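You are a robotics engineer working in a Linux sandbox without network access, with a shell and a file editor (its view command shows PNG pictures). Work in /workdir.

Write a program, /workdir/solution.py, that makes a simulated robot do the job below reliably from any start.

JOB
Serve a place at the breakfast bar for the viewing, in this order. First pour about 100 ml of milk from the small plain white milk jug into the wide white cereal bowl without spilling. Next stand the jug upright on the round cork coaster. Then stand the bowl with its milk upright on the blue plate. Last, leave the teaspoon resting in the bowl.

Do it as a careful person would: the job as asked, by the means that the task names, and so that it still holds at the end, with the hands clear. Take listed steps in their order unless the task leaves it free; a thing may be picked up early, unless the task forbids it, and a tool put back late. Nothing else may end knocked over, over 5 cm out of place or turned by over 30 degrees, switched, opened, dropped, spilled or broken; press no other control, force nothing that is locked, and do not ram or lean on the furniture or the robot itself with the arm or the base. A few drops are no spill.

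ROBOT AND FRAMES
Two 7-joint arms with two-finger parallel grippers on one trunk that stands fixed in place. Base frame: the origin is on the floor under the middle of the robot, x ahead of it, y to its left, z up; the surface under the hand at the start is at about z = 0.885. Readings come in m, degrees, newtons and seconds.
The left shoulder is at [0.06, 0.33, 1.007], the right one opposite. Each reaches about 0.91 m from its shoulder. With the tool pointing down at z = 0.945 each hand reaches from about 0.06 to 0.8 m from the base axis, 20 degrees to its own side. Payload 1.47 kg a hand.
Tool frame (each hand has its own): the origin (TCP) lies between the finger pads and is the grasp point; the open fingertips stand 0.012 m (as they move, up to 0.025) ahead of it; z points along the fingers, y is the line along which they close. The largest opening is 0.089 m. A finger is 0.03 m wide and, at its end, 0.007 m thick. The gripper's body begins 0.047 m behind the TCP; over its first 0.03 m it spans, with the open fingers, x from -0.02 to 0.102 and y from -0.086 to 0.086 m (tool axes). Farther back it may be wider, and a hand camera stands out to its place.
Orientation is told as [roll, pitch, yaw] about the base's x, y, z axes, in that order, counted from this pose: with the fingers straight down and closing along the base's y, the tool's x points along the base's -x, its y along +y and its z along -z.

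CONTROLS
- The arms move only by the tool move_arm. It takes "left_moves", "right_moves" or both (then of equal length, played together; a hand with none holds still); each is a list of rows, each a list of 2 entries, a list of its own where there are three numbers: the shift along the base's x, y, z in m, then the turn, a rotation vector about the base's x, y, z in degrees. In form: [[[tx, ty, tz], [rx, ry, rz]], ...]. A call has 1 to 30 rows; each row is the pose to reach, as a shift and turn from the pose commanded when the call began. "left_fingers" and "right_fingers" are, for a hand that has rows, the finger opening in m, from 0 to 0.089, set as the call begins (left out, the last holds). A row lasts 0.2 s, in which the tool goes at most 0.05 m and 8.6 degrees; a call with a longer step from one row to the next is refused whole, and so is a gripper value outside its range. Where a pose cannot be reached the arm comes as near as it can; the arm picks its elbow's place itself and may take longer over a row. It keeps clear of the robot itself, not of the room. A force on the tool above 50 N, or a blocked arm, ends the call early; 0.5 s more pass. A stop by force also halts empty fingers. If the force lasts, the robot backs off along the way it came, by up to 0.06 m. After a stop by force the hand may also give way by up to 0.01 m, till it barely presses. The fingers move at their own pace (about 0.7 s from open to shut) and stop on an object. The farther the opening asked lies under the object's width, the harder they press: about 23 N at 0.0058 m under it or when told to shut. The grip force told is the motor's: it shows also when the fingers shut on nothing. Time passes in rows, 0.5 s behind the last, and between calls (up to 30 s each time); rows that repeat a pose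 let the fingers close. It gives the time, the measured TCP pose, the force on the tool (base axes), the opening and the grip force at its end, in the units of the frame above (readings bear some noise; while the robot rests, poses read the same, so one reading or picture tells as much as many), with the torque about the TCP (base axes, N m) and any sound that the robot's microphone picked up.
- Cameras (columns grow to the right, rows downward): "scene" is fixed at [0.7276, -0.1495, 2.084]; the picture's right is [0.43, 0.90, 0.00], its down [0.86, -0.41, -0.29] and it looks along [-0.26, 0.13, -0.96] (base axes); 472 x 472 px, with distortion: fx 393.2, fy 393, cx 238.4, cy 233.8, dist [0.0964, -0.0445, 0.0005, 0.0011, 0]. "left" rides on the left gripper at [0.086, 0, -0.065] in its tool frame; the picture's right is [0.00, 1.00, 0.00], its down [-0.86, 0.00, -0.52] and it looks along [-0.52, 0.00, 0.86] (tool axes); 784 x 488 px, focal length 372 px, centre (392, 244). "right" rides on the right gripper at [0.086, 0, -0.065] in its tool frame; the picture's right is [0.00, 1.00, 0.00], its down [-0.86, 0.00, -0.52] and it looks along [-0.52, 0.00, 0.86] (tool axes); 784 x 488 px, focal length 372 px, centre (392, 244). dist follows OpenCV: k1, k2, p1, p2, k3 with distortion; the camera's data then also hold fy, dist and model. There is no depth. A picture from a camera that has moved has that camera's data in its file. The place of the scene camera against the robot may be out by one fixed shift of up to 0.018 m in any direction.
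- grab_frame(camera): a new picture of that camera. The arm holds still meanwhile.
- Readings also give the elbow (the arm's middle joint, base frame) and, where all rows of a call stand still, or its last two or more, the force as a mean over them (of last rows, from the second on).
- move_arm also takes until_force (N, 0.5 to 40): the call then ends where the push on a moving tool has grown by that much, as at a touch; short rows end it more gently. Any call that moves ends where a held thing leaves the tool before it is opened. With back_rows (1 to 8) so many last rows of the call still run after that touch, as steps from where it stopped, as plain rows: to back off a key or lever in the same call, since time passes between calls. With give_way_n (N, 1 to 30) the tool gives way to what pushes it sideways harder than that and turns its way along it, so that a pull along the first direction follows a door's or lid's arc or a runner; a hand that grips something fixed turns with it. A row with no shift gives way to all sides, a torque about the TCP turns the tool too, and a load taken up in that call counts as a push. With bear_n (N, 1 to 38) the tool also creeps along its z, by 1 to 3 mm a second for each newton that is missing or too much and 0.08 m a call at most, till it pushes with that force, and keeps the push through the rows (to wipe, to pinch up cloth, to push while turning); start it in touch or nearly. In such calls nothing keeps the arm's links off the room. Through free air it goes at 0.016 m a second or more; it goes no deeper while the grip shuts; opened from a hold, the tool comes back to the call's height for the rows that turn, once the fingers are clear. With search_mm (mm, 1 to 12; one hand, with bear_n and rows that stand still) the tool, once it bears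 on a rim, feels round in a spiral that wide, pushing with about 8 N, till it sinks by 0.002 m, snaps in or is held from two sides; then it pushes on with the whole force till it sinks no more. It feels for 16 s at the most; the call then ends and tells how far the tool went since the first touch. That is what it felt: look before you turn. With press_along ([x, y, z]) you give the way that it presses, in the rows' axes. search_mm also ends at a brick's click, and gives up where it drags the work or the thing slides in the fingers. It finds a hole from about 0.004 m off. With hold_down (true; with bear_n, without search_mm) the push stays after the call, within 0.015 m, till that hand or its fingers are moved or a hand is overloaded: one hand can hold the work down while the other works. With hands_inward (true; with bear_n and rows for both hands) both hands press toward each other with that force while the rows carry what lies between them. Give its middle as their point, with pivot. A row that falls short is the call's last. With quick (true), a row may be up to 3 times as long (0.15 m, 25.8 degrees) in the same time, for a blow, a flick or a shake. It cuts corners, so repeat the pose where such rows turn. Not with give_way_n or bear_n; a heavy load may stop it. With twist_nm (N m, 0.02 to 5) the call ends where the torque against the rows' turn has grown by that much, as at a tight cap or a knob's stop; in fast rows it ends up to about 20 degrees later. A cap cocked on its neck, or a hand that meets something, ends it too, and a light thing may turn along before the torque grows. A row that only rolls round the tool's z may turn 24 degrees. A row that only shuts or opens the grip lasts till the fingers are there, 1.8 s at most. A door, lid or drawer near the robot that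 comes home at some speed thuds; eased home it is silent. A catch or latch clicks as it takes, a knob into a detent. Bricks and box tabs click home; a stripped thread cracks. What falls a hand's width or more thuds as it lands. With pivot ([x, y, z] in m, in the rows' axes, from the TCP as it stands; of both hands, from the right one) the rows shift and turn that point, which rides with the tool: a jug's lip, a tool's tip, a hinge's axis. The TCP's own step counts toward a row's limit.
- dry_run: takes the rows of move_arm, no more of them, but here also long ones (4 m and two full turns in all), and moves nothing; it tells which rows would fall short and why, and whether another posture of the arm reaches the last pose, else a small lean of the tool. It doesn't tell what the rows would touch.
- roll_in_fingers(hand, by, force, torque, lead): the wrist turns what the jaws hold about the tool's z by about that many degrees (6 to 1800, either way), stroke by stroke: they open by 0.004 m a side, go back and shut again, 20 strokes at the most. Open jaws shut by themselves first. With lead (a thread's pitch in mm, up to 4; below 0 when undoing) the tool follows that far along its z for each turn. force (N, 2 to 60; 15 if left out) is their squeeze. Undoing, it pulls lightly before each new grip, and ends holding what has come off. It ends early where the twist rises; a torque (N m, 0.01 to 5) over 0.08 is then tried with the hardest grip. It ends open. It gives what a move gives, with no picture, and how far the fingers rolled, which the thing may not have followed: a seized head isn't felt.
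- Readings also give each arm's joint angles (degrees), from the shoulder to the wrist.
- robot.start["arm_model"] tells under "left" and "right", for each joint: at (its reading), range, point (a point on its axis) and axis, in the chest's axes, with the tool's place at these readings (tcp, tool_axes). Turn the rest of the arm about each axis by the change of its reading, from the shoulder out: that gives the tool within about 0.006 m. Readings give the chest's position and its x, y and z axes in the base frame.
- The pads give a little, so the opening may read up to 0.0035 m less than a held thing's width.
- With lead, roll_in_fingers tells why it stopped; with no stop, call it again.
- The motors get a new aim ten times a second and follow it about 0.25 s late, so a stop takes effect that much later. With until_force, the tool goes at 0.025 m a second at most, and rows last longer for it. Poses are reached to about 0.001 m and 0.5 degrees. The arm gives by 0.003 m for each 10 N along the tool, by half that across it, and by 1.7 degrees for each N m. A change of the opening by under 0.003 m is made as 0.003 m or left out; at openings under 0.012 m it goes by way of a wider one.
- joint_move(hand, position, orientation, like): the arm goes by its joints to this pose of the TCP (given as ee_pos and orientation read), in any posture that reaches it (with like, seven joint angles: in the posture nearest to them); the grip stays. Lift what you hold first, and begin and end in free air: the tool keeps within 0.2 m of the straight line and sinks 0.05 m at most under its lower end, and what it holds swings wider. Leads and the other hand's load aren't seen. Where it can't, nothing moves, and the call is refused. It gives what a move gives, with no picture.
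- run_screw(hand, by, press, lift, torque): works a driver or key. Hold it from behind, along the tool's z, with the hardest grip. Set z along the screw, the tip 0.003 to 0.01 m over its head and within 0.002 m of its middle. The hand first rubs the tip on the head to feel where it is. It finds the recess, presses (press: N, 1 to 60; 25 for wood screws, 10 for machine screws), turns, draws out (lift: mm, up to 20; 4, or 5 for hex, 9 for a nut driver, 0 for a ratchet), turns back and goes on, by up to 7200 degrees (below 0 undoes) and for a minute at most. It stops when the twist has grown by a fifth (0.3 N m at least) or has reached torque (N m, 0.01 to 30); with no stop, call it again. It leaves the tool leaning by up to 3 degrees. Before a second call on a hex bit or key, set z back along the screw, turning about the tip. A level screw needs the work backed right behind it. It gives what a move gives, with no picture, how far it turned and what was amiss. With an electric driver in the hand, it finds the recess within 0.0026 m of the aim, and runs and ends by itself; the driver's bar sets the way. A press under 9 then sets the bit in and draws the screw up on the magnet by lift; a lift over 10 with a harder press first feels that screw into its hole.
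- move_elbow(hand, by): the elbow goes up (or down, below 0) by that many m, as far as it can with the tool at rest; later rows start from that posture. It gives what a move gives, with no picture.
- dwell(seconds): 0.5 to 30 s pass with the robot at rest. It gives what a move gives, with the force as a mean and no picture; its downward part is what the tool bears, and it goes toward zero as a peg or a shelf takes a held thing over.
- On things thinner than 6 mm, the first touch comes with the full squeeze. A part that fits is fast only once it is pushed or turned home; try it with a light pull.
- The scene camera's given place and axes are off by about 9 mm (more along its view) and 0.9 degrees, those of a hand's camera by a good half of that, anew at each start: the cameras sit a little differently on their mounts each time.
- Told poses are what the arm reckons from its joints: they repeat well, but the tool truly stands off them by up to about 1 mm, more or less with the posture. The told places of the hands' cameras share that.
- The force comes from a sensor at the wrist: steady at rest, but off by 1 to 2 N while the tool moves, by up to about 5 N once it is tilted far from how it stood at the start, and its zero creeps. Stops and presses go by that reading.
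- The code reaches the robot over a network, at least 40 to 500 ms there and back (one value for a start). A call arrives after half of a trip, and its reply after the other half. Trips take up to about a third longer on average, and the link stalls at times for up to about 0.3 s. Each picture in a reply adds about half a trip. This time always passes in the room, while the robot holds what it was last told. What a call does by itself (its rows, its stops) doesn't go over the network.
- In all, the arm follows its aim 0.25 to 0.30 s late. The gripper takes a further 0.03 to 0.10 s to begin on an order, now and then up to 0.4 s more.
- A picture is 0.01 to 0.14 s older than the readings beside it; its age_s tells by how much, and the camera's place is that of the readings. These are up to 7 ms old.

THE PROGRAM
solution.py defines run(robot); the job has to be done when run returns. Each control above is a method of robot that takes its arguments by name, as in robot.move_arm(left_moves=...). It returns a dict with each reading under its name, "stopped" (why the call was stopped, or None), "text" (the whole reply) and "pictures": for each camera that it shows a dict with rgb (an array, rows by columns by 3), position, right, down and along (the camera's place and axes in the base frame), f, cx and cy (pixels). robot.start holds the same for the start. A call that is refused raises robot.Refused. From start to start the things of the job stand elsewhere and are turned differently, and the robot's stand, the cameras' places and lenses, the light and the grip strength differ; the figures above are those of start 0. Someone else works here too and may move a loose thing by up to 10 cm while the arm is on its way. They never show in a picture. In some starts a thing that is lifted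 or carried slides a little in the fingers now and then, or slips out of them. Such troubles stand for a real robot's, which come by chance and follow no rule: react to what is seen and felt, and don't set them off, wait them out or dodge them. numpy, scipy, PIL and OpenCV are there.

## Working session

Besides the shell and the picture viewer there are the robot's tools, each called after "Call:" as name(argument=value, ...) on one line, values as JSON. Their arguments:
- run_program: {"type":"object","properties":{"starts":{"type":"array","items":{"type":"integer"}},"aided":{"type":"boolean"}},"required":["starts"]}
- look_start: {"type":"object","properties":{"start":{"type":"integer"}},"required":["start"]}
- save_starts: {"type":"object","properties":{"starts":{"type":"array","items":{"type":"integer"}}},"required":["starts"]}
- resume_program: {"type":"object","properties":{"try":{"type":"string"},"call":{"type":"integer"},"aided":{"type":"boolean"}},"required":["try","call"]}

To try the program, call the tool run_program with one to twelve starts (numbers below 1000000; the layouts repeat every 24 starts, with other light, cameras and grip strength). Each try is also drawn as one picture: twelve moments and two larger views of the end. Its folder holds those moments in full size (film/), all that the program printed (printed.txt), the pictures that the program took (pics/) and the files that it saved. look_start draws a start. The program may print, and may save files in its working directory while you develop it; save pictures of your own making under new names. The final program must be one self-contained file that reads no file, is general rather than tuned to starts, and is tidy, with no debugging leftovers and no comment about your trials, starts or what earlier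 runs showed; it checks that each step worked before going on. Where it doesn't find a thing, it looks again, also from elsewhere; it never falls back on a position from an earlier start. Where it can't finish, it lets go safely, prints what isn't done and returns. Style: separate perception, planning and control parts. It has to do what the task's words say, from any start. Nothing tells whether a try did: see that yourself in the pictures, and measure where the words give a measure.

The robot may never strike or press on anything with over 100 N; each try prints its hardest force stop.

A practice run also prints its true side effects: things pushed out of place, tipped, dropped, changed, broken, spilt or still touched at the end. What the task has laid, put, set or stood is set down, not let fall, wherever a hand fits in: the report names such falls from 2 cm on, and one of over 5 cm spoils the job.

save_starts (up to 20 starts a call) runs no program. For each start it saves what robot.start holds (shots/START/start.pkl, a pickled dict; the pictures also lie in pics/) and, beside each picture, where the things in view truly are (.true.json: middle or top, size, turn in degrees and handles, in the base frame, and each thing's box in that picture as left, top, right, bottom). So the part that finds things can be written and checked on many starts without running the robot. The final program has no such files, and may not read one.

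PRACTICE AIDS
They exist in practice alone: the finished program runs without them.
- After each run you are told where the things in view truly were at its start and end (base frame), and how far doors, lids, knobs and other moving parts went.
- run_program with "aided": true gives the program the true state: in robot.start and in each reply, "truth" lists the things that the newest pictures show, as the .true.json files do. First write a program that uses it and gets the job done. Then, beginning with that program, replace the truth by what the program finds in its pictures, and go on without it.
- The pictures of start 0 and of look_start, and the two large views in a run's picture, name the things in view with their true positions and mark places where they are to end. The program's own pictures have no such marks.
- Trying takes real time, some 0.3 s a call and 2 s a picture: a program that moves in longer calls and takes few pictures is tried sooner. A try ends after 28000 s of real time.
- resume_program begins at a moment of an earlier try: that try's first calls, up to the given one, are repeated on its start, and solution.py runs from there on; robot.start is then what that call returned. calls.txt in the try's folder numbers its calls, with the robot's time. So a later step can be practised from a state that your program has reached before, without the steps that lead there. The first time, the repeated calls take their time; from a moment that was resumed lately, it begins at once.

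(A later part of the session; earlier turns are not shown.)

```bash
cd /workdir/dev; ls -la; cat build.sh; wc -l p*.py w_dev.py
```

```text
total 312
drwxr-xr-x 3 agent agent  4096 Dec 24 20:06 .
drwxr-xr-x 7 agent agent  4096 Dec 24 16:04 ..
-rwxr-xr-x 1 agent agent   611 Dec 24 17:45 build.sh
-rw-r--r-- 1 agent agent 72861 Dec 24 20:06 core.py
-rw-r--r-- 1 agent agent  3226 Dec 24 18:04 ds.py
-rw-r--r-- 1 agent agent  1752 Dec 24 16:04 ex1.py
-rw-r--r-- 1 agent agent  2345 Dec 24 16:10 ex2.py
-rw-r--r-- 1 agent agent  1647 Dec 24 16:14 ex3.py
-rw-r--r-- 1 agent agent  2859 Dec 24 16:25 ex4.py
-rw-r--r-- 1 agent agent  1591 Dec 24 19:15 ex5.py
-rw-r--r-- 1 agent agent  1411 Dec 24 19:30 ex6.py
-rw-r--r-- 1 agent agent  1503 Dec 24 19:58 ex7.py
-rw-r--r-- 1 agent agent  2377 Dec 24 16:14 exlib.py
-rw-r--r-- 1 agent agent  1837 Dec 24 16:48 fingerfit.py
-rw-r--r-- 1 agent agent  1999 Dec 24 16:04 kin.py
-rw-r--r-- 1 agent agent   162 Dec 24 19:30 mk.sh
-rw-r--r-- 1 agent agent  1629 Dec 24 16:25 model9.py
-rw-r--r-- 1 agent agent   542 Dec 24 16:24 mos.py
drwxr-xr-x 2 agent agent  4096 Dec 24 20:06 old
-rw-r--r-- 1 agent agent  8725 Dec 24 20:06 p0_head.py
-rw-r--r-- 1 agent agent 10559 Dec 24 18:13 p1_view.py
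-rw-r--r-- 1 agent agent 11226 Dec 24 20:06 p2_find.py
-rw-r--r-- 1 agent agent  7212 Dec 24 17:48 p2_old.py.txt
-rw-r--r-- 1 agent agent  5481 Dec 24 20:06 p3_plan.py
-rw-r--r-- 1 agent agent 14860 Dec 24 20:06 p4_plan.py
-rw-r--r-- 1 agent agent  5070 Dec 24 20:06 p5_control.py
-rw-r--r-- 1 agent agent 16549 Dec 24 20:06 p6_job.py
-rw-r--r-- 1 agent agent  1379 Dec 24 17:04 t_chain.py
-rw-r--r-- 1 agent agent   604 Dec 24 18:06 t_false.py
-rw-r--r-- 1 agent agent  2570 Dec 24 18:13 t_find.py
-rw-r--r-- 1 agent agent  1242 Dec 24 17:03 t_grips.py
-rw-r--r-- 1 agent agent  1467 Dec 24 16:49 t_hand.py
-rw-r--r-- 1 agent agent  1004 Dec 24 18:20 t_map.py
-rw-r--r-- 1 agent agent  1049 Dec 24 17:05 t_milk0.py
-rw-r--r-- 1 agent agent  2038 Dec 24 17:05 t_milk1.py
-rw-r--r-- 1 agent agent  2739 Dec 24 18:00 t_model.py
-rw-r--r-- 1 agent agent   798 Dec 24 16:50 t_pl.py
-rw-r--r-- 1 agent agent  2840 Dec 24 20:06 t_plan.py
-rw-r--r-- 1 agent agent   628 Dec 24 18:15 t_refit.py
-rw-r--r-- 1 agent agent   957 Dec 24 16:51 t_scene.py
-rw-r--r-- 1 agent agent   861 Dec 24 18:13 t_show.py
-rw-r--r-- 1 agent agent  2771 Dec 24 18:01 t_sp.py
-rw-r--r-- 1 agent agent  1319 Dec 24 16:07 util.py
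-rw-r--r-- 1 agent agent  7422 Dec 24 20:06 w_dev.py
#!/bin/bash
# build.sh truth|survey|dev|weigh|final
cd /workdir/dev
cat p0_head.py p1_view.py p2_find.py p3_plan.py p4_plan.py p5_control.py p6_job.py > core.py
if [ "$1" = final ]; then cp core.py ../solution.py; else
 { cat core.py; echo; echo "USE_TRUTH = $([ $1 = truth -o $1 = survey ] && echo True || echo False)"; echo "SURVEY_ONLY = $([ $1 = survey ] && echo True || echo False)"; echo "WEIGH = $([ $1 = dev ] && echo False || echo True)"; cat w_dev.py; } > ../solution.py; fi
python3 -c "import sys; sys.dont_write_bytecode=True; sys.path.insert(0,'/workdir'); import solution" && wc -l ../solution.py
  220 p0_head.py
  212 p1_view.py
  211 p2_find.py
  102 p3_plan.py
  281 p4_plan.py
  124 p5_control.py
  385 p6_job.py
  164 w_dev.py
 1699 total
```

```bash
cd /workdir/dev; cat p0_head.py p1_view.py
```

```text
"""Serve a place at the breakfast bar.

Pour 100 ml of milk from the jug into the bowl, stand the jug on the coaster,
stand the bowl on the blue plate and leave the teaspoon resting in the bowl.

Parts: geometry, shapes, perception, planning, control, the job.
Lengths are in metres, angles in degrees; a pose is a 4 x 4 matrix.
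"""
import copy
import itertools
from collections import namedtuple

import cv2
import numpy as np
from scipy.spatial.transform import Rotation

# =============================================================================
# Geometry
# =============================================================================

TOOL_DOWN = np.diag([-1.0, 1.0, -1.0])  # tool axes at orientation [0, 0, 0]
inv = np.linalg.inv


def pose_of(position=(0, 0, 0), axes=None):
    pose = np.eye(4)
    pose[:3, 3] = position
    if axes is not None:
        pose[:3, :3] = axes
    return pose


def shift(x=0.0, y=0.0, z=0.0):
    return pose_of((x, y, z))


def turn(axis, angle):
    return pose_of(axes=Rotation.from_euler(axis, angle, degrees=True).as_matrix())


def about_z(angles):
    return Rotation.from_rotvec(np.outer(angles, (0, 0, 1)), degrees=True)


def standing(xy, height, heading=0.0):
    """Pose of an upright thing whose foot is at this place."""
    return shift(xy[0], xy[1], height) @ turn("z", heading)


def aimed(heading, pitch):
    """Tool pointing along a heading and pitched down, its camera on top."""
    return turn("z", heading) @ turn("y", pitch) @ pose_of(axes=[[0, 0, 1], [0, -1, 0], [1, 0, 0]])


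def moved(pose, points):
    """Points (n, 3) carried by one pose or by a stack of poses."""
    return points @ np.swapaxes(pose[..., :3, :3], -1, -2) + pose[..., None, :3, 3]


def wrapped(angle):
    return (angle + 180.0) % 360.0 - 180.0


def bearing(vector):
    return np.degrees(np.arctan2(vector[..., 1], vector[..., 0]))


def heading_of(pose):
    return bearing(pose[..., :3, 0])


def tilt_of(pose):
    return np.degrees(np.arccos(np.clip(pose[2, 2], -1, 1)))


def upright(pose, height):
    """A pose that is pitched about its own y, set upright at a height."""
    return standing(pose[:2, 3], height, bearing(pose[:3, 1]) - 90)


def apart(a, b):
    """Level distance between two poses."""
    return np.linalg.norm(a[:2, 3] - b[:2, 3])


def turned_by(a, b):
    return np.degrees(Rotation.from_matrix(a[:3, :3] @ b[:3, :3].T).magnitude())


def ring(radius, height, count):
    angle = np.linspace(-np.pi, np.pi, count, endpoint=False)
    return np.c_[radius * np.cos(angle), radius * np.sin(angle), np.full(count, height)]


def box(xs, ys, zs):
    return np.array([(x, y, z) for x in xs for y in ys for z in zs], float)


# =============================================================================
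# Shapes
#
# A thing's frame has its origin in the middle of its foot, with z up.  The
# jug's x points to its spout, the spoon's x from its handle to its head.
# =============================================================================

BAR = 0.885  # height of the bar top
WORKPLACE, WORKPLACE_HALF = (0.6, 0.15), 0.75  # the square about all that the arms reach on it
ROBOT_FRONT = 0.27  # nearer than this, the robot's own body shows beside the bar
CLUTTER_HEIGHT = 0.14  # taken for other things on the bar

JUG_HEIGHT, JUG_RIM, JUG_WALL, JUG_SPOUT = 0.1, 0.0303, 0.0029, 0.0082
JUG_HANDLE = np.array([(-0.040, 0.0865), (-0.047, 0.087), (-0.054, 0.0855), (-0.0625, 0.0805),
                       (-0.067, 0.074), (-0.0686, 0.066), (-0.068, 0.0585)])  # its middle: x, z
JUG_HANDLE_RADIUS = 0.0056
JUG_TAPER = 0.42  # how much narrower its shoulder gets for each unit of height
JUG_TILTS = (20, 30, 40, 50, 60, 70, 75, 80, 90, 95)
JUG_HOLDS = (210, 195, 174, 141, 93, 44, 25, 10, 0, -20)  # ml that stay in it at these tilts
BOWL_LEVELS = (0.008, 0.011, 0.017, 0.023, 0.028, 0.036, 0.05)
BOWL_RADII = (0.029, 0.0345, 0.0415, 0.047, 0.051, 0.0565, 0.064)  # inside, at these levels
BOWL_HEIGHT, BOWL_RIM, BOWL_WALL = 0.068, 0.0743, 0.002
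COASTER_HEIGHT, COASTER_RIM = 0.006, 0.05
PLATE_HEIGHT, PLATE_RIM, PLATE_WELL = 0.0225, 0.0922, 0.013  # it lies on a larger plate
MAT_RIM = 0.17  # the place mat under the plates
SPOON_HEIGHT = 0.008

# Edges to look for: points on a line, its direction there, how far to its right
# the edge shows (for a rounded rim or handle), and the sign of the change in
# brightness from left to right (0 where that isn't known).  The right of a ring
# is its outside.
Outline = namedtuple("Outline", "points tangents sides signs")


def outline(points, side=0.0, sign=0):
    points = np.asarray(points, float)
    step = np.gradient(points, axis=0)
    return Outline(points, step / np.linalg.norm(step, axis=1, keepdims=True),
                   np.full(len(points), side), np.full(len(points), sign))


def joined(*outlines):
    return Outline(*(np.concatenate(parts) for parts in zip(*outlines)))


def carried(pose, shape):
    return shape._replace(points=moved(pose, shape.points), tangents=shape.tangents @ pose[:3, :3].T)


def jug_rim(inset, count):
    angle = np.linspace(-180, 180, count, endpoint=False)
    radius = JUG_RIM - inset + JUG_SPOUT * np.exp(-np.abs(angle / 21.8) ** 1.5)
    return ring(radius, JUG_HEIGHT - 0.0006, count)


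def jug_outline():
    along = np.linspace(0, len(JUG_HANDLE) - 1, 14)
    x, z = (np.interp(along, np.arange(len(JUG_HANDLE)), column) for column in JUG_HANDLE.T)
    return joined(outline(jug_rim(JUG_WALL, 72), sign=1),
                  *(outline(np.c_[x, 0 * x, z], side * JUG_HANDLE_RADIUS) for side in (-1, 1)))


def bowl_outline():
    rim = ring(BOWL_RIM - BOWL_WALL / 2, BOWL_HEIGHT - 0.0005, 120)
    return joined(outline(rim, -BOWL_WALL, 1), outline(rim[::2], BOWL_WALL / 2))


def spoon_outline():
    x = np.linspace(-0.066, 0.018, 28)
    stem = np.c_[x, 0 * x, np.interp(x, (-0.04, -0.01, 0.018), (0.0052, 0.01, 0.0128))]
    width = np.interp(x, (-0.06, 0.015), (0.0036, 0.0013))
    end = ring(0.0036, 0.0052, 12)[3:10] * (-1, 1, 1) - (0.065, 0, 0)
    head = ring(1, SPOON_HEIGHT, 32)[2:-1] * (0.0226, 0.0141, 1) + (0.0464, 0, 0)
    return joined(outline(stem, width), outline(stem, -width), outline(end), outline(head))


def finger_outline():
    """Edges of the fully open fingers as the hand's camera sees them, in the tool frame."""
    edges = [np.linspace(start, end, 12) / 1000 for start, end in (
        ((10.6, 44.4, 10.8), (-11.8, 44.5, 10.8)), ((-15.5, 45.0, 7.0), (-15.6, 45.0, -12.5)),
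        ((14.6, 50.3, 10.8), (14.5, 47.3, 10.8)), ((14.5, 51.8, 1.1), (14.5, 51.7, 8.9)),
        ((14.6, 53.0, -16.5), (14.6, 53.0, -7.4)))]
    return joined(*(outline(edge * (1, side, 1), sign=side) for edge in edges for side in (1, -1)))


JUG_OUTLINE, BOWL_OUTLINE = jug_outline(), bowl_outline()
SPOON_OUTLINE = spoon_outline()
COASTER_OUTLINE = outline(ring(COASTER_RIM, COASTER_HEIGHT, 72), sign=-1)
PLATE_OUTLINE = outline(ring(PLATE_RIM, PLATE_HEIGHT, 120), sign=1)
FINGER_OUTLINE = finger_outline()

# The things as upright posts, each x, radius and top in the thing's frame.
POSTS = {"jug": [(0.003, 0.038, JUG_HEIGHT), (-0.05, 0.022, 0.091)],
         "bowl": [(0, BOWL_RIM, BOWL_HEIGHT)],
         "coaster": [(0, COASTER_RIM, COASTER_HEIGHT)],
         "plate": [(0, 0.125, 0.028), (0, MAT_RIM, 0.003)],
         "spoon": [(x, 0.025, 0.014) for x in (-0.047, 0, 0.047)]}
LOAD_RADIUS = 0.075  # nothing that is carried is wider

# The gripper's body and its camera as balls, each x, y, z and radius in the tool frame.
HAND_BALLS = np.array([(0, 0.06, -0.065, 0.028), (0, -0.06, -0.065, 0.028), (0, 0, -0.085, 0.04),
                       (0.095, 0, -0.085, 0.025), (-0.045, 0, -0.1, 0.022),
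                       (0, 0, -0.15, 0.045), (0, 0, -0.22, 0.05)])
CAMERA = (0.086, 0, -0.065)  # where the hand's camera sits
ARM_RADIUS = 0.06
MAST = (-0.09, 0.0, 0.04, 2.0)  # x, y, radius, top
OWN_COLUMN, PARKED_ARM = (0.07, 1.09), (0.11, 1.45)  # radius and top about a shoulder


# Points whose hull covers a thing.
HULLS = {"jug": np.r_[jug_rim(-0.001, 36), ring(0.036, 0.038, 24), ring(0.027, 0, 24)],
         "bowl": np.r_[ring(0.077, BOWL_HEIGHT, 36), ring(0.068, 0.038, 36), ring(0.045, 0.008, 24)],
         "spoon": box((-0.075, 0.07), (-0.008, 0.008), (0, 0.014))}


def finger_hulls(gap):
    """Points whose hulls cover the two fingers, in the tool frame."""
    tip = np.interp(gap, (0, 0.057, 0.089), (0.025, 0.022, 0.012))
    finger = np.r_[box((-0.016, 0.016), (gap / 2, gap / 2 + 0.009), (tip,)),
                   box((-0.017, 0.017), (gap / 2, gap / 2 + 0.016), (tip - 0.025,)),
                   box((-0.019, 0.019), (gap / 2, gap / 2 + 0.035), (tip - 0.055,))]
    return finger, finger * (1, -1, 1)


# =============================================================================
# Perception
# =============================================================================

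Sighting = namedtuple("Sighting", "pose score")
SEARCH = 0.14  # how far from its last place a thing is looked for
FAINT = 0.006  # slope, a pixel, of an edge that only just shows


class View:
    """A picture together with the place of the camera that took it."""

    def __init__(self, picture, correction=np.eye(4)):
        told = pose_of(picture["position"],
                       np.c_[picture["right"], picture["down"], picture["along"]])
        self.camera = told @ correction
        self.focal = np.array([picture["f"], picture.get("fy", picture["f"])])
        self.centre = np.array([picture["cx"], picture["cy"]]) - 0.5
        self.distortion = picture.get("dist")
        rgb = cv2.GaussianBlur(picture["rgb"].astype(np.float32), (0, 0), 0.8)
        grey = rgb.mean(axis=2)
        white = np.median(rgb[grey >= np.percentile(grey, 60)], axis=0)
        logs = np.log(rgb / white.astype(np.float32) + 0.05)
        self.light = logs.mean(axis=2)  # log of the brightness: near 0 on the bar
        self.warmth = logs[..., 0] - logs[..., 2]  # red against blue: near 0 on white
        self.clear = np.ones(grey.shape, np.uint8)  # 0 where something hides the bar

    def pixels(self, points):
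        local = (points - self.camera[:3, 3]) @ self.camera[:3, :3]
        flat = np.clip(local[..., :2] / np.maximum(local[..., 2:], 1e-3), -3, 3)
        if self.distortion is not None:
            k1, k2, p1, p2, k3 = self.distortion
            x, y = flat[..., 0], flat[..., 1]
            r = np.minimum(x * x + y * y, 1.5)
            gain = 1 + k1 * r + k2 * r ** 2 + k3 * r ** 3
            flat = np.stack([x * gain + 2 * p1 * x * y + p2 * (r + 2 * x * x),
                             y * gain + p1 * (r + 2 * y * y) + 2 * p2 * x * y], -1)
        return flat * self.focal + self.centre

    def hide(self, points, margin=6):
        """Leave out of every search what the hull of these points covers."""
        hull = cv2.convexHull(np.round(self.pixels(points)).astype(np.int32))
        cv2.fillConvexPoly(self.clear, hull, 0)
        cv2.polylines(self.clear, [hull], True, 0, 2 * margin)

    def sample(self, image, pixels):
        pixels = pixels.astype(np.float32)
        return cv2.remap(image, pixels[..., 0], pixels[..., 1], cv2.INTER_LINEAR,
                         borderMode=cv2.BORDER_REPLICATE)

    def shows(self, pixels):
        pixels = pixels.astype(np.float32)
        return cv2.remap(self.clear, pixels[..., 0], pixels[..., 1], cv2.INTER_NEAREST) > 0

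    def grain(self, points):
        """Length that one pixel covers at each point."""
        return np.maximum((points - self.camera[:3, 3]) @ self.camera[:3, 2], 0.05) / self.focal[0]

    def coarsened(self, point, grain=0.0007):
        """This view with pixels that cover no less than a given length at a point."""
        scale = self.grain(point) / grain
        if scale > 0.9:
            return self
        view = copy.copy(self)
        view.light, view.warmth = (
            cv2.resize(cv2.GaussianBlur(image, (0, 0), 0.7 / scale), None, fx=scale, fy=scale)
            for image in (self.light, self.warmth))
        view.clear = cv2.resize(self.clear, None, fx=scale, fy=scale, interpolation=cv2.INTER_NEAREST)
        view.focal, view.centre = self.focal * scale, (self.centre + 0.5) * scale - 0.5
        return view


class Plan:
    """A view redrawn from above on a level plane: rows run along y, columns along x."""

    def __init__(self, view, centre, half, height, cell):
        steps = np.arange(-round(half / cell), round(half / cell) + 1) * cell
        xy = np.stack(np.meshgrid(steps + centre[0], steps + centre[1]), -1)
        points = np.dstack([xy, np.full(xy.shape[:2], height)])
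        pixels = view.pixels(points)
        seen = view.shows(pixels)
        x, y, width, depth = cv2.boundingRect(seen.astype(np.uint8))
        part = np.s_[y:y + max(depth, 1), x:x + max(width, 1)]
        self.view, self.cell, self.xy, self.pixels = view, cell, xy[part], pixels[part]
        self.seen = seen[part].astype(np.float32)
        self.blur = 0.5 * cell / np.median(view.grain(points[part]))
        self.light, self.warmth = self.drawn(view.light), self.drawn(view.warmth)

    def drawn(self, image):
        image = cv2.GaussianBlur(image, (0, 0), self.blur) if self.blur > 0.7 else image
        return self.view.sample(image, self.pixels)

    def offsets(self, reach):
        steps = np.arange(-round(reach / self.cell), round(reach / self.cell) + 1) * self.cell
        return np.meshgrid(steps, steps)

    def mean_under(self, image, kernel, least=0.35):
        """Mean of the image under a kernel at each place; NaN where too little is seen."""
        kernel = kernel.astype(np.float32) / kernel.sum()
        share = correlate(self.seen, kernel)
        total = correlate(image * self.seen, kernel)
        return np.where(share > least, total / np.maximum(share, 1e-3), np.nan)

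    def band(self, inner, outer):
        distance = np.hypot(*self.offsets(outer))
        return (distance >= inner) & (distance <= outer)

    def roundness(self, image, radius, sign=0):
        """How well edges, faint or strong, lie along a circle about each place.

        With a sign, only edges count where the image rises (1) or falls (-1) outward.
        """
        gx, gy = slopes(image - cv2.GaussianBlur(image, (0, 0), 3))
        size = np.sqrt(gx * gx + gy * gy + 0.01 ** 2)
        gx, gy = gx * self.seen / size, gy * self.seen / size
        x, y = self.offsets(radius + 3 * self.cell)
        kernel = np.exp(-0.5 * ((np.hypot(x, y) - radius) / (0.8 * self.cell)) ** 2)
        kernel /= kernel.sum()
        angle = np.arctan2(y, x)
        if sign:
            gx, gy = sign * gx, sign * gy
        else:
            gx, gy, angle = gx * gx - gy * gy, 2 * gx * gy, 2 * angle
        total = correlate(gx, kernel * np.cos(angle)) + correlate(gy, kernel * np.sin(angle))
        return total / np.maximum(correlate(self.seen, kernel), 0.6)

    def peaks(self, score, count, spacing):
        """Places of the highest scores, as (row, column)."""
        score = np.nan_to_num(score, nan=-np.inf)
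        found = []
        while len(found) < count and score.max() > -np.inf:
            index = np.unravel_index(score.argmax(), score.shape)
            found.append(index)
            score = np.where(np.linalg.norm(self.xy - self.xy[index], axis=2) < spacing,
                             -np.inf, score)
        return found


def slopes(image):
    return [cv2.Sobel(image, cv2.CV_32F, *order) / 8 for order in ((1, 0), (0, 1))]


def correlate(image, kernel):
    return cv2.filter2D(image.astype(np.float32), -1, kernel.astype(np.float32),
                        borderType=cv2.BORDER_CONSTANT)


def projected(view, shape, pose):
    """Pixels of an outline at one pose or at many, and the directions along and across it."""
    points = moved(pose, shape.points)
    at = view.pixels(points)
    along = view.pixels(moved(pose, shape.points + 1e-4 * shape.tangents)) - at
    along /= np.linalg.norm(along, axis=-1, keepdims=True) + 1e-12
    across = np.stack([-along[..., 1], along[..., 0]], -1)
    return at + across * (shape.sides / view.grain(points))[..., None], along, across


def edge_profiles(view, image, shape, pose, offsets):
    """At offsets in pixels across each point of an outline: the image's slope, how surely
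    that is an edge that runs along the outline, and whether the view shows the place."""
    at, along, across = (part[..., None, :] for part in projected(view, shape, pose))
    probes = at + offsets[:, None] * across
    rows = (-1, len(shape.points) * len(offsets), 2)
    patch = np.array([[view.sample(image, (probes + a * along + b * across).reshape(rows))
                       for b in (-0.75, 0.75)] for a in (-1.5, 0.0, 1.5)]).reshape((3, 2) + probes.shape[:-1])
    slope, slant = (patch[:, 1] - patch[:, 0]).mean(axis=0) / 1.5, (patch[2] - patch[0]).mean(axis=0) / 3
    slope = np.where(shape.signs[:, None] == 0, np.abs(slope), slope * shape.signs[:, None])
    sure = (np.maximum(slope, 0) ** 2 - 2 * slant ** 2) / (slope ** 2 + 2 * slant ** 2 + FAINT ** 2)
    return slope, sure, view.shows(probes.reshape(rows)).reshape(slope.shape)


def edge_score(view, image, shape, poses, slack=(0.0,), least=0.6):
    """Share of an outline that lies on edges; less where under the least share of it shows."""
    _, sure, seen = edge_profiles(view, image, shape, poses, np.array(slack))
    seen = seen.all(axis=-1)
    return (sure.max(axis=-1) * seen).sum(axis=-1) / np.maximum(seen.sum(axis=-1), least * len(shape.points))


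def nudged(pose, step):
    return pose @ pose_of(step[:3], Rotation.from_rotvec(step[3:], degrees=True).as_matrix())


def fit_outline(view, image, shape, pose, play, spans, least=0.6):
    """Pull an outline onto the edges of an image.

    play tells how far the pose may be off, along and about its own axes; spans
    are the distances in pixels over which each round looks for edges.
    """
    play = np.asarray(play, float)
    state = np.zeros(6)  # in units of play
    for span in spans:
        offsets = np.linspace(-span, span, 4 * int(np.ceil(span)) + 1)
        now = nudged(pose, state * play)
        slope, sure, seen = edge_profiles(view, image, shape, now, offsets)
        sure = np.maximum(sure, 0) * seen
        best = (slope * sure * np.exp(-0.5 * (offsets / span) ** 2))[:, 1:-1].argmax(axis=1) + 1
        rows = np.arange(len(best))
        low, top, high = (slope[rows, best + i] for i in (-1, 0, 1))
        bend = np.minimum(low - 2 * top + high, -1e-6)
        miss = offsets[best] + np.clip((low - high) / (2 * bend), -1, 1) * (offsets[1] - offsets[0])
        at, _, across = projected(view, shape, now)
        trials = np.array([nudged(pose, (state + 1e-3 * unit) * play) for unit in np.eye(6)])
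        rates = ((projected(view, shape, trials)[0] - at) * across).sum(axis=2).T / 1e-3
        step = np.zeros(6)
        for scale in (span, span / 2, span / 3, span / 3):
            weight = sure[rows, best] / (1 + ((miss - rates @ step) / scale) ** 2) ** 2
            step = np.linalg.solve(rates.T * weight @ rates + np.eye(6), rates.T * weight @ miss - state)
        state += step
    pose = nudged(pose, state * play)
    return Sighting(pose, edge_score(view, image, shape, pose, (-0.6, 0.6), least))
```

```bash
cd /workdir/dev; cat p2_find.py
```

```text
def calibrate_camera(view, tool):
    """How the hand's camera truly sits, from where its open fingers show."""
    shape = carried(inv(view.camera) @ tool, FINGER_OUTLINE)
    side, depth = np.linspace(-0.011, 0.011, 23), np.linspace(-0.02, 0.02, 17)
    poses = view.camera @ np.array([shift(*step) for step in box(side, side, depth)])
    soft = cv2.GaussianBlur(view.light, (0, 0), 2.5) * 0.1
    start = poses[edge_score(view, soft, shape, poses).argmax()]
    fit = fit_outline(view, view.light, shape, start, [0.004] * 3 + [0.3] * 3, (8, 5, 3, 2, 2))
    return Sighting(inv(fit.pose) @ view.camera, fit.score)


def best_of(sightings):
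    return max(sightings, key=lambda sighting: sighting.score, default=Sighting(None, 0.0))


def find_disc(view, last, half, shape, tinted):
    """Likely places of a round thing on the bar that differs in colour from what lies about it."""
    radius, height, sign = np.hypot(*shape.points[0, :2]), BAR + shape.points[0, 2], shape.signs[0]
    plan = Plan(view, last[:2, 3], half + radius, height, 0.003)
    inside = plan.mean_under(tinted(plan.warmth), plan.band(0.8 * radius, radius - 0.003), 0.15)
    outside = plan.mean_under(tinted(plan.warmth), plan.band(radius + 0.006, radius + 0.02), 0.15)
    tint = np.maximum(inside - outside, 0)
    found = []
    for index in plan.peaks(plan.roundness(plan.warmth, radius, sign) * tint, 2, radius):
        pose = standing(plan.xy[index], BAR)
        near = view.coarsened(pose[:3, 3], 0.001)
        fit = fit_outline(near, near.warmth, shape, pose, [0.005, 0.005, 0, 0, 0, 0], (5, 3), 0.4)
        found.append(Sighting(fit.pose, fit.score * np.sqrt(tint[index])))
    return found


def find_coaster(view, last, half):
    return best_of(find_disc(view, last, half, COASTER_OUTLINE, lambda warmth: warmth > 0.3))


def find_plate(view, last, half):
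    return best_of(find_disc(view, last, half, PLATE_OUTLINE, lambda warmth: warmth < -0.12))


def fit_white(view, shape, poses, play, gain=1.0):
    """The best of some poses of a white thing, pulled onto its edges."""
    near = view.coarsened(moved(poses[0], shape.points).mean(axis=0))
    pose = poses[edge_score(near, gain * near.light, shape, poses, least=1).argmax()]
    fit = fit_outline(near, gain * near.light, shape, pose, play, (3, 2, 1.5), 0.75)
    inside = near.pixels(moved(fit.pose, shape.points[shape.signs > 0] * (0.85, 0.85, 1)))[None]
    white = ((near.sample(near.light, inside) > -1.0) & (np.abs(near.sample(near.warmth, inside) - 0.08) < 0.25))
    return Sighting(fit.pose, fit.score * np.mean(white | ~near.shows(inside)) ** 2)


def rim_places(view, last, half, radius, height, count):
    """Places about which a light rim lies round a darker hollow; and the last place."""
    plan = Plan(view, last[:2, 3], half + radius, last[2, 3] + height, 0.0015)
    white = (plan.light > -1.0) & (np.abs(plan.warmth - 0.08) < 0.25)
    score = plan.roundness(plan.light, radius, 1) * plan.mean_under(white, plan.band(0.7 * radius, radius), 0.2) ** 2
    return [last[:2, 3]] + [plan.xy[index] for index in plan.peaks(score, count, 0.005)]


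def find_bowl(view, last, half):
    steps = np.linspace(-0.003, 0.003, 7)
    trials = np.array([shift(*step) for step in box(steps, steps, [0])])
    return best_of([fit_white(view, BOWL_OUTLINE, standing(place, last[2, 3]) @ trials, [0.003, 0.003, 0.0005, 0, 0, 0])
                    for place in rim_places(view, last, half, BOWL_RIM - 1.5 * BOWL_WALL, BOWL_HEIGHT, 3)])


def find_jug(view, last, half):
    steps = np.linspace(-0.002, 0.002, 5)
    trials = np.array([standing(xy, 0, heading) for xy in box(steps, steps, [0]) for heading in range(0, 360, 8)])
    return best_of([fit_white(view, JUG_OUTLINE, standing(place, last[2, 3], heading_of(last)) @ trials, [0.003, 0.003, 0.0005, 0, 0, 5], 0.5)
                    for place in rim_places(view, last, half, JUG_RIM - JUG_WALL, JUG_HEIGHT, 5)])


def spoon_matches(plan, headings):
    """For each heading and place, how nearly sharp edges on the smooth bar have the spoon's shape."""
    sharp = plan.drawn(np.clip(np.hypot(*slopes(plan.view.light)) / 0.04 - 0.7, 0, 1))
    rough = np.maximum(sharp, np.clip(-plan.light / 0.3 - 1.2, 0, 1))
    sharp = cv2.dilate(sharp, np.ones((3, 3), np.uint8))
    x, y = plan.offsets(0.09)
    scores = []
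    for heading in np.radians(headings):
        along, across = np.cos(heading) * x + np.sin(heading) * y, np.cos(heading) * y - np.sin(heading) * x
        head = (np.hypot((along - 0.046) / 0.023, across / 0.0145) - 1) * 0.0145
        stem = np.hypot(np.maximum(np.abs(along + 0.022) - 0.044, 0), across) - 0.003
        beside = np.minimum(head, stem)
        parts = [plan.mean_under(sharp, part, 0.3)
                 for part in (stem < 0, (head < 0.002) & (across > 0.009), (head < 0.002) & (across < -0.009))]
        around = (beside > 0.007) * (beside < 0.018) * (1 + 8 * (np.abs(across) < 0.005))
        scores.append(np.min(parts, axis=0) - 1.5 * plan.mean_under(rough, around, 0.3))
    return np.nan_to_num(np.array(scores), nan=-2)


def fit_spoon(view, rough):
    trials = np.array([standing(xy, 0, heading) for heading in range(-6, 7, 2)
                       for xy in box(np.linspace(-0.009, 0.009, 7), np.linspace(-0.0045, 0.0045, 7), [0])])
    near = view.coarsened(rough[:3, 3], 0.001)
    dim = 0.3 * near.light
    pose = rough @ trials[edge_score(near, dim, SPOON_OUTLINE, rough @ trials, least=1).argmax()]
    return fit_outline(near, dim, SPOON_OUTLINE, pose, [0.003, 0.003, 0, 0, 0, 3], (2.5, 1.5), 0.8)


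def find_spoon(view, last, half):
    plan = Plan(view.coarsened(last[:3, 3], 0.001), last[:2, 3], half + 0.09, BAR + SPOON_HEIGHT, 0.003)
    headings = np.arange(0, 360, 8)
    matches = spoon_matches(plan, headings)
    best = matches.max(axis=0)
    roughs = [standing(plan.xy[index], BAR, headings[matches[(..., *index)].argmax()])
              for index in plan.peaks(best, 3, 0.05)]
    found = []
    for rough in [standing(last[:2, 3], BAR, heading_of(last))] + roughs:
        fit = fit_spoon(view, rough)
        near = np.linalg.norm(plan.xy - fit.pose[:2, 3], axis=2) < 0.008
        alike = np.abs(wrapped(headings - heading_of(fit.pose))) < 8
        found.append(Sighting(fit.pose, fit.score * matches[alike][:, near].max(initial=0)))
    return best_of(found)


# How a thing is found, and the least scores to trust: anywhere, and near its last place.
Finder = namedtuple("Finder", "find anywhere nearby")
FINDERS = {"jug": Finder(find_jug, 0.66, 0.6), "bowl": Finder(find_bowl, 0.58, 0.36),
           "coaster": Finder(find_coaster, 0.75, 0.45), "plate": Finder(find_plate, 0.7, 0.4),
           "spoon": Finder(find_spoon, 0.53, 0.43)}


def find_near(view, name, last):
    """The pose of a thing near its last one, or None."""
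    sighting = FINDERS[name].find(view, last, SEARCH)
    return sighting.pose if sighting.score > FINDERS[name].nearby else None


def find_all(views, names):
    """The best pose that any of the views gives for each of some things, where it can be trusted."""
    found = {}
    for name in names:
        best = best_of(FINDERS[name].find(view, standing(WORKPLACE, BAR), WORKPLACE_HALF) for view in views)
        if best.score > FINDERS[name].anywhere:
            found[name] = best.pose
    return found


def milk_edge(view, bowl):
    """The level in the bowl at which a creamy disc ends, and how clearly that shows."""
    levels = np.arange(0.0115, 0.046, 0.00025)
    discs = np.array([shift(z=level) @ np.diag([radius, radius, 1, 1])
                      for level, radius in zip(levels, np.interp(levels, BOWL_LEVELS, BOWL_RADII))])
    cream = cv2.GaussianBlur(view.warmth + 0.3 * view.light, (0, 0), 1.0) * 0.5
    circle, steps = outline(ring(1, 0, 90), sign=-1), np.linspace(-0.003, 0.003, 9)
    scores = np.max([edge_score(view, cream, circle, bowl @ shift(*step) @ discs)
                     for step in box(steps, steps, [0])], axis=0)
    return levels[scores.argmax()], scores.max()


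def milk_in(view, bowl):
    """Millilitres in the bowl, or None if no milk shows."""
    level, score = milk_edge(view, bowl)
    radii = np.interp(np.linspace(BOWL_LEVELS[0], level, 50), BOWL_LEVELS, BOWL_RADII)
    return 1e6 * np.pi * np.mean(radii ** 2) * (level - BOWL_LEVELS[0]) if score > 0.4 else None


def streak_in(view, bowl):
    """The contrast of a thin thing, dark or bright, that crosses the bowl's inside toward its rim."""
    near = view.coarsened(bowl[:3, 3] + (0, 0, BOWL_HEIGHT), 0.001)
    pixels = near.pixels(np.array([moved(bowl, ring(radius, BOWL_HEIGHT, 400))
                                   for radius in np.linspace(0.04, 0.066, 14)]))
    light, seen = near.sample(near.light, pixels), near.shows(pixels)
    before, after = (light - np.roll(light, step, axis=1) for step in (8, -8))
    streak = np.maximum(np.minimum(before, after), -np.maximum(before, after))
    return np.median((streak * seen).max(axis=1))


def disc(radius, cell):
    size = 2 * round(radius / cell) + 1
    return cv2.getStructuringElement(cv2.MORPH_ELLIPSE, (size, size))


def bar_masks(views, xy, cell):
    """At places on the bar: whether only edges show there, and whether the plain bar does."""
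    points = np.dstack([xy, np.full(xy.shape[:2], BAR)])
    edged, empty, plain = np.zeros((3, *xy.shape[:2]), bool)
    for view in views:
        pixels = view.pixels(points)
        slope = np.hypot(*slopes(cv2.GaussianBlur(view.light, (0, 0), 1.2)))
        slope = view.sample(cv2.dilate(slope, np.ones((5, 5), np.uint8)), pixels)
        smooth = view.shows(pixels) & (slope < 0.03)
        _, labels, sizes, _ = cv2.connectedComponentsWithStats(smooth.astype(np.uint8), connectivity=4)
        wide = smooth & (sizes[labels, cv2.CC_STAT_AREA] * cell ** 2 > 0.04)
        edged |= view.shows(pixels) & (slope > 0.05)
        empty |= wide
        plain |= wide & (view.sample(view.light, pixels) > -0.3)
    return edged & ~empty & (xy[..., 0] > ROBOT_FRONT), plain


def map_bar(views, poses):
    """Where other things stand, as posts (x, y, radius, top), and places where the bar is bare."""
    cell = 0.005
    steps = np.arange(-WORKPLACE_HALF, WORKPLACE_HALF, cell)
    xy = np.stack(np.meshgrid(steps, steps), -1) + WORKPLACE
    edged, plain = bar_masks(views, xy, cell)
    for name, pose in poses.items():
        for x, radius, _ in POSTS[name]:
            edged &= np.linalg.norm(xy - (pose @ shift(x))[:2, 3], axis=2) > radius + 0.015
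    solid = edged.astype(np.uint8)
    for operation, radius in ((cv2.MORPH_CLOSE, 0.03), (cv2.MORPH_OPEN, 0.03), (cv2.MORPH_CLOSE, 0.1)):
        solid = cv2.morphologyEx(solid, operation, disc(radius, cell))
    for contour in cv2.findContours(solid, cv2.RETR_EXTERNAL, cv2.CHAIN_APPROX_SIMPLE)[0]:
        cv2.fillConvexPoly(solid, cv2.convexHull(contour), 1)
    inward = cell * cv2.distanceTransform(solid, cv2.DIST_L2, 3)
    tops = BAR + np.minimum(0.06 + 1.5 * inward, CLUTTER_HEIGHT)
    clutter = np.dstack([xy, np.full(solid.shape, 0.028), tops])[::8, ::8][solid[::8, ::8] > 0]
    bare = cv2.erode((plain & (solid == 0)).astype(np.uint8), disc(LOAD_RADIUS, cell))
    return clutter, xy[::4, ::4][bare[::4, ::4] > 0]
```

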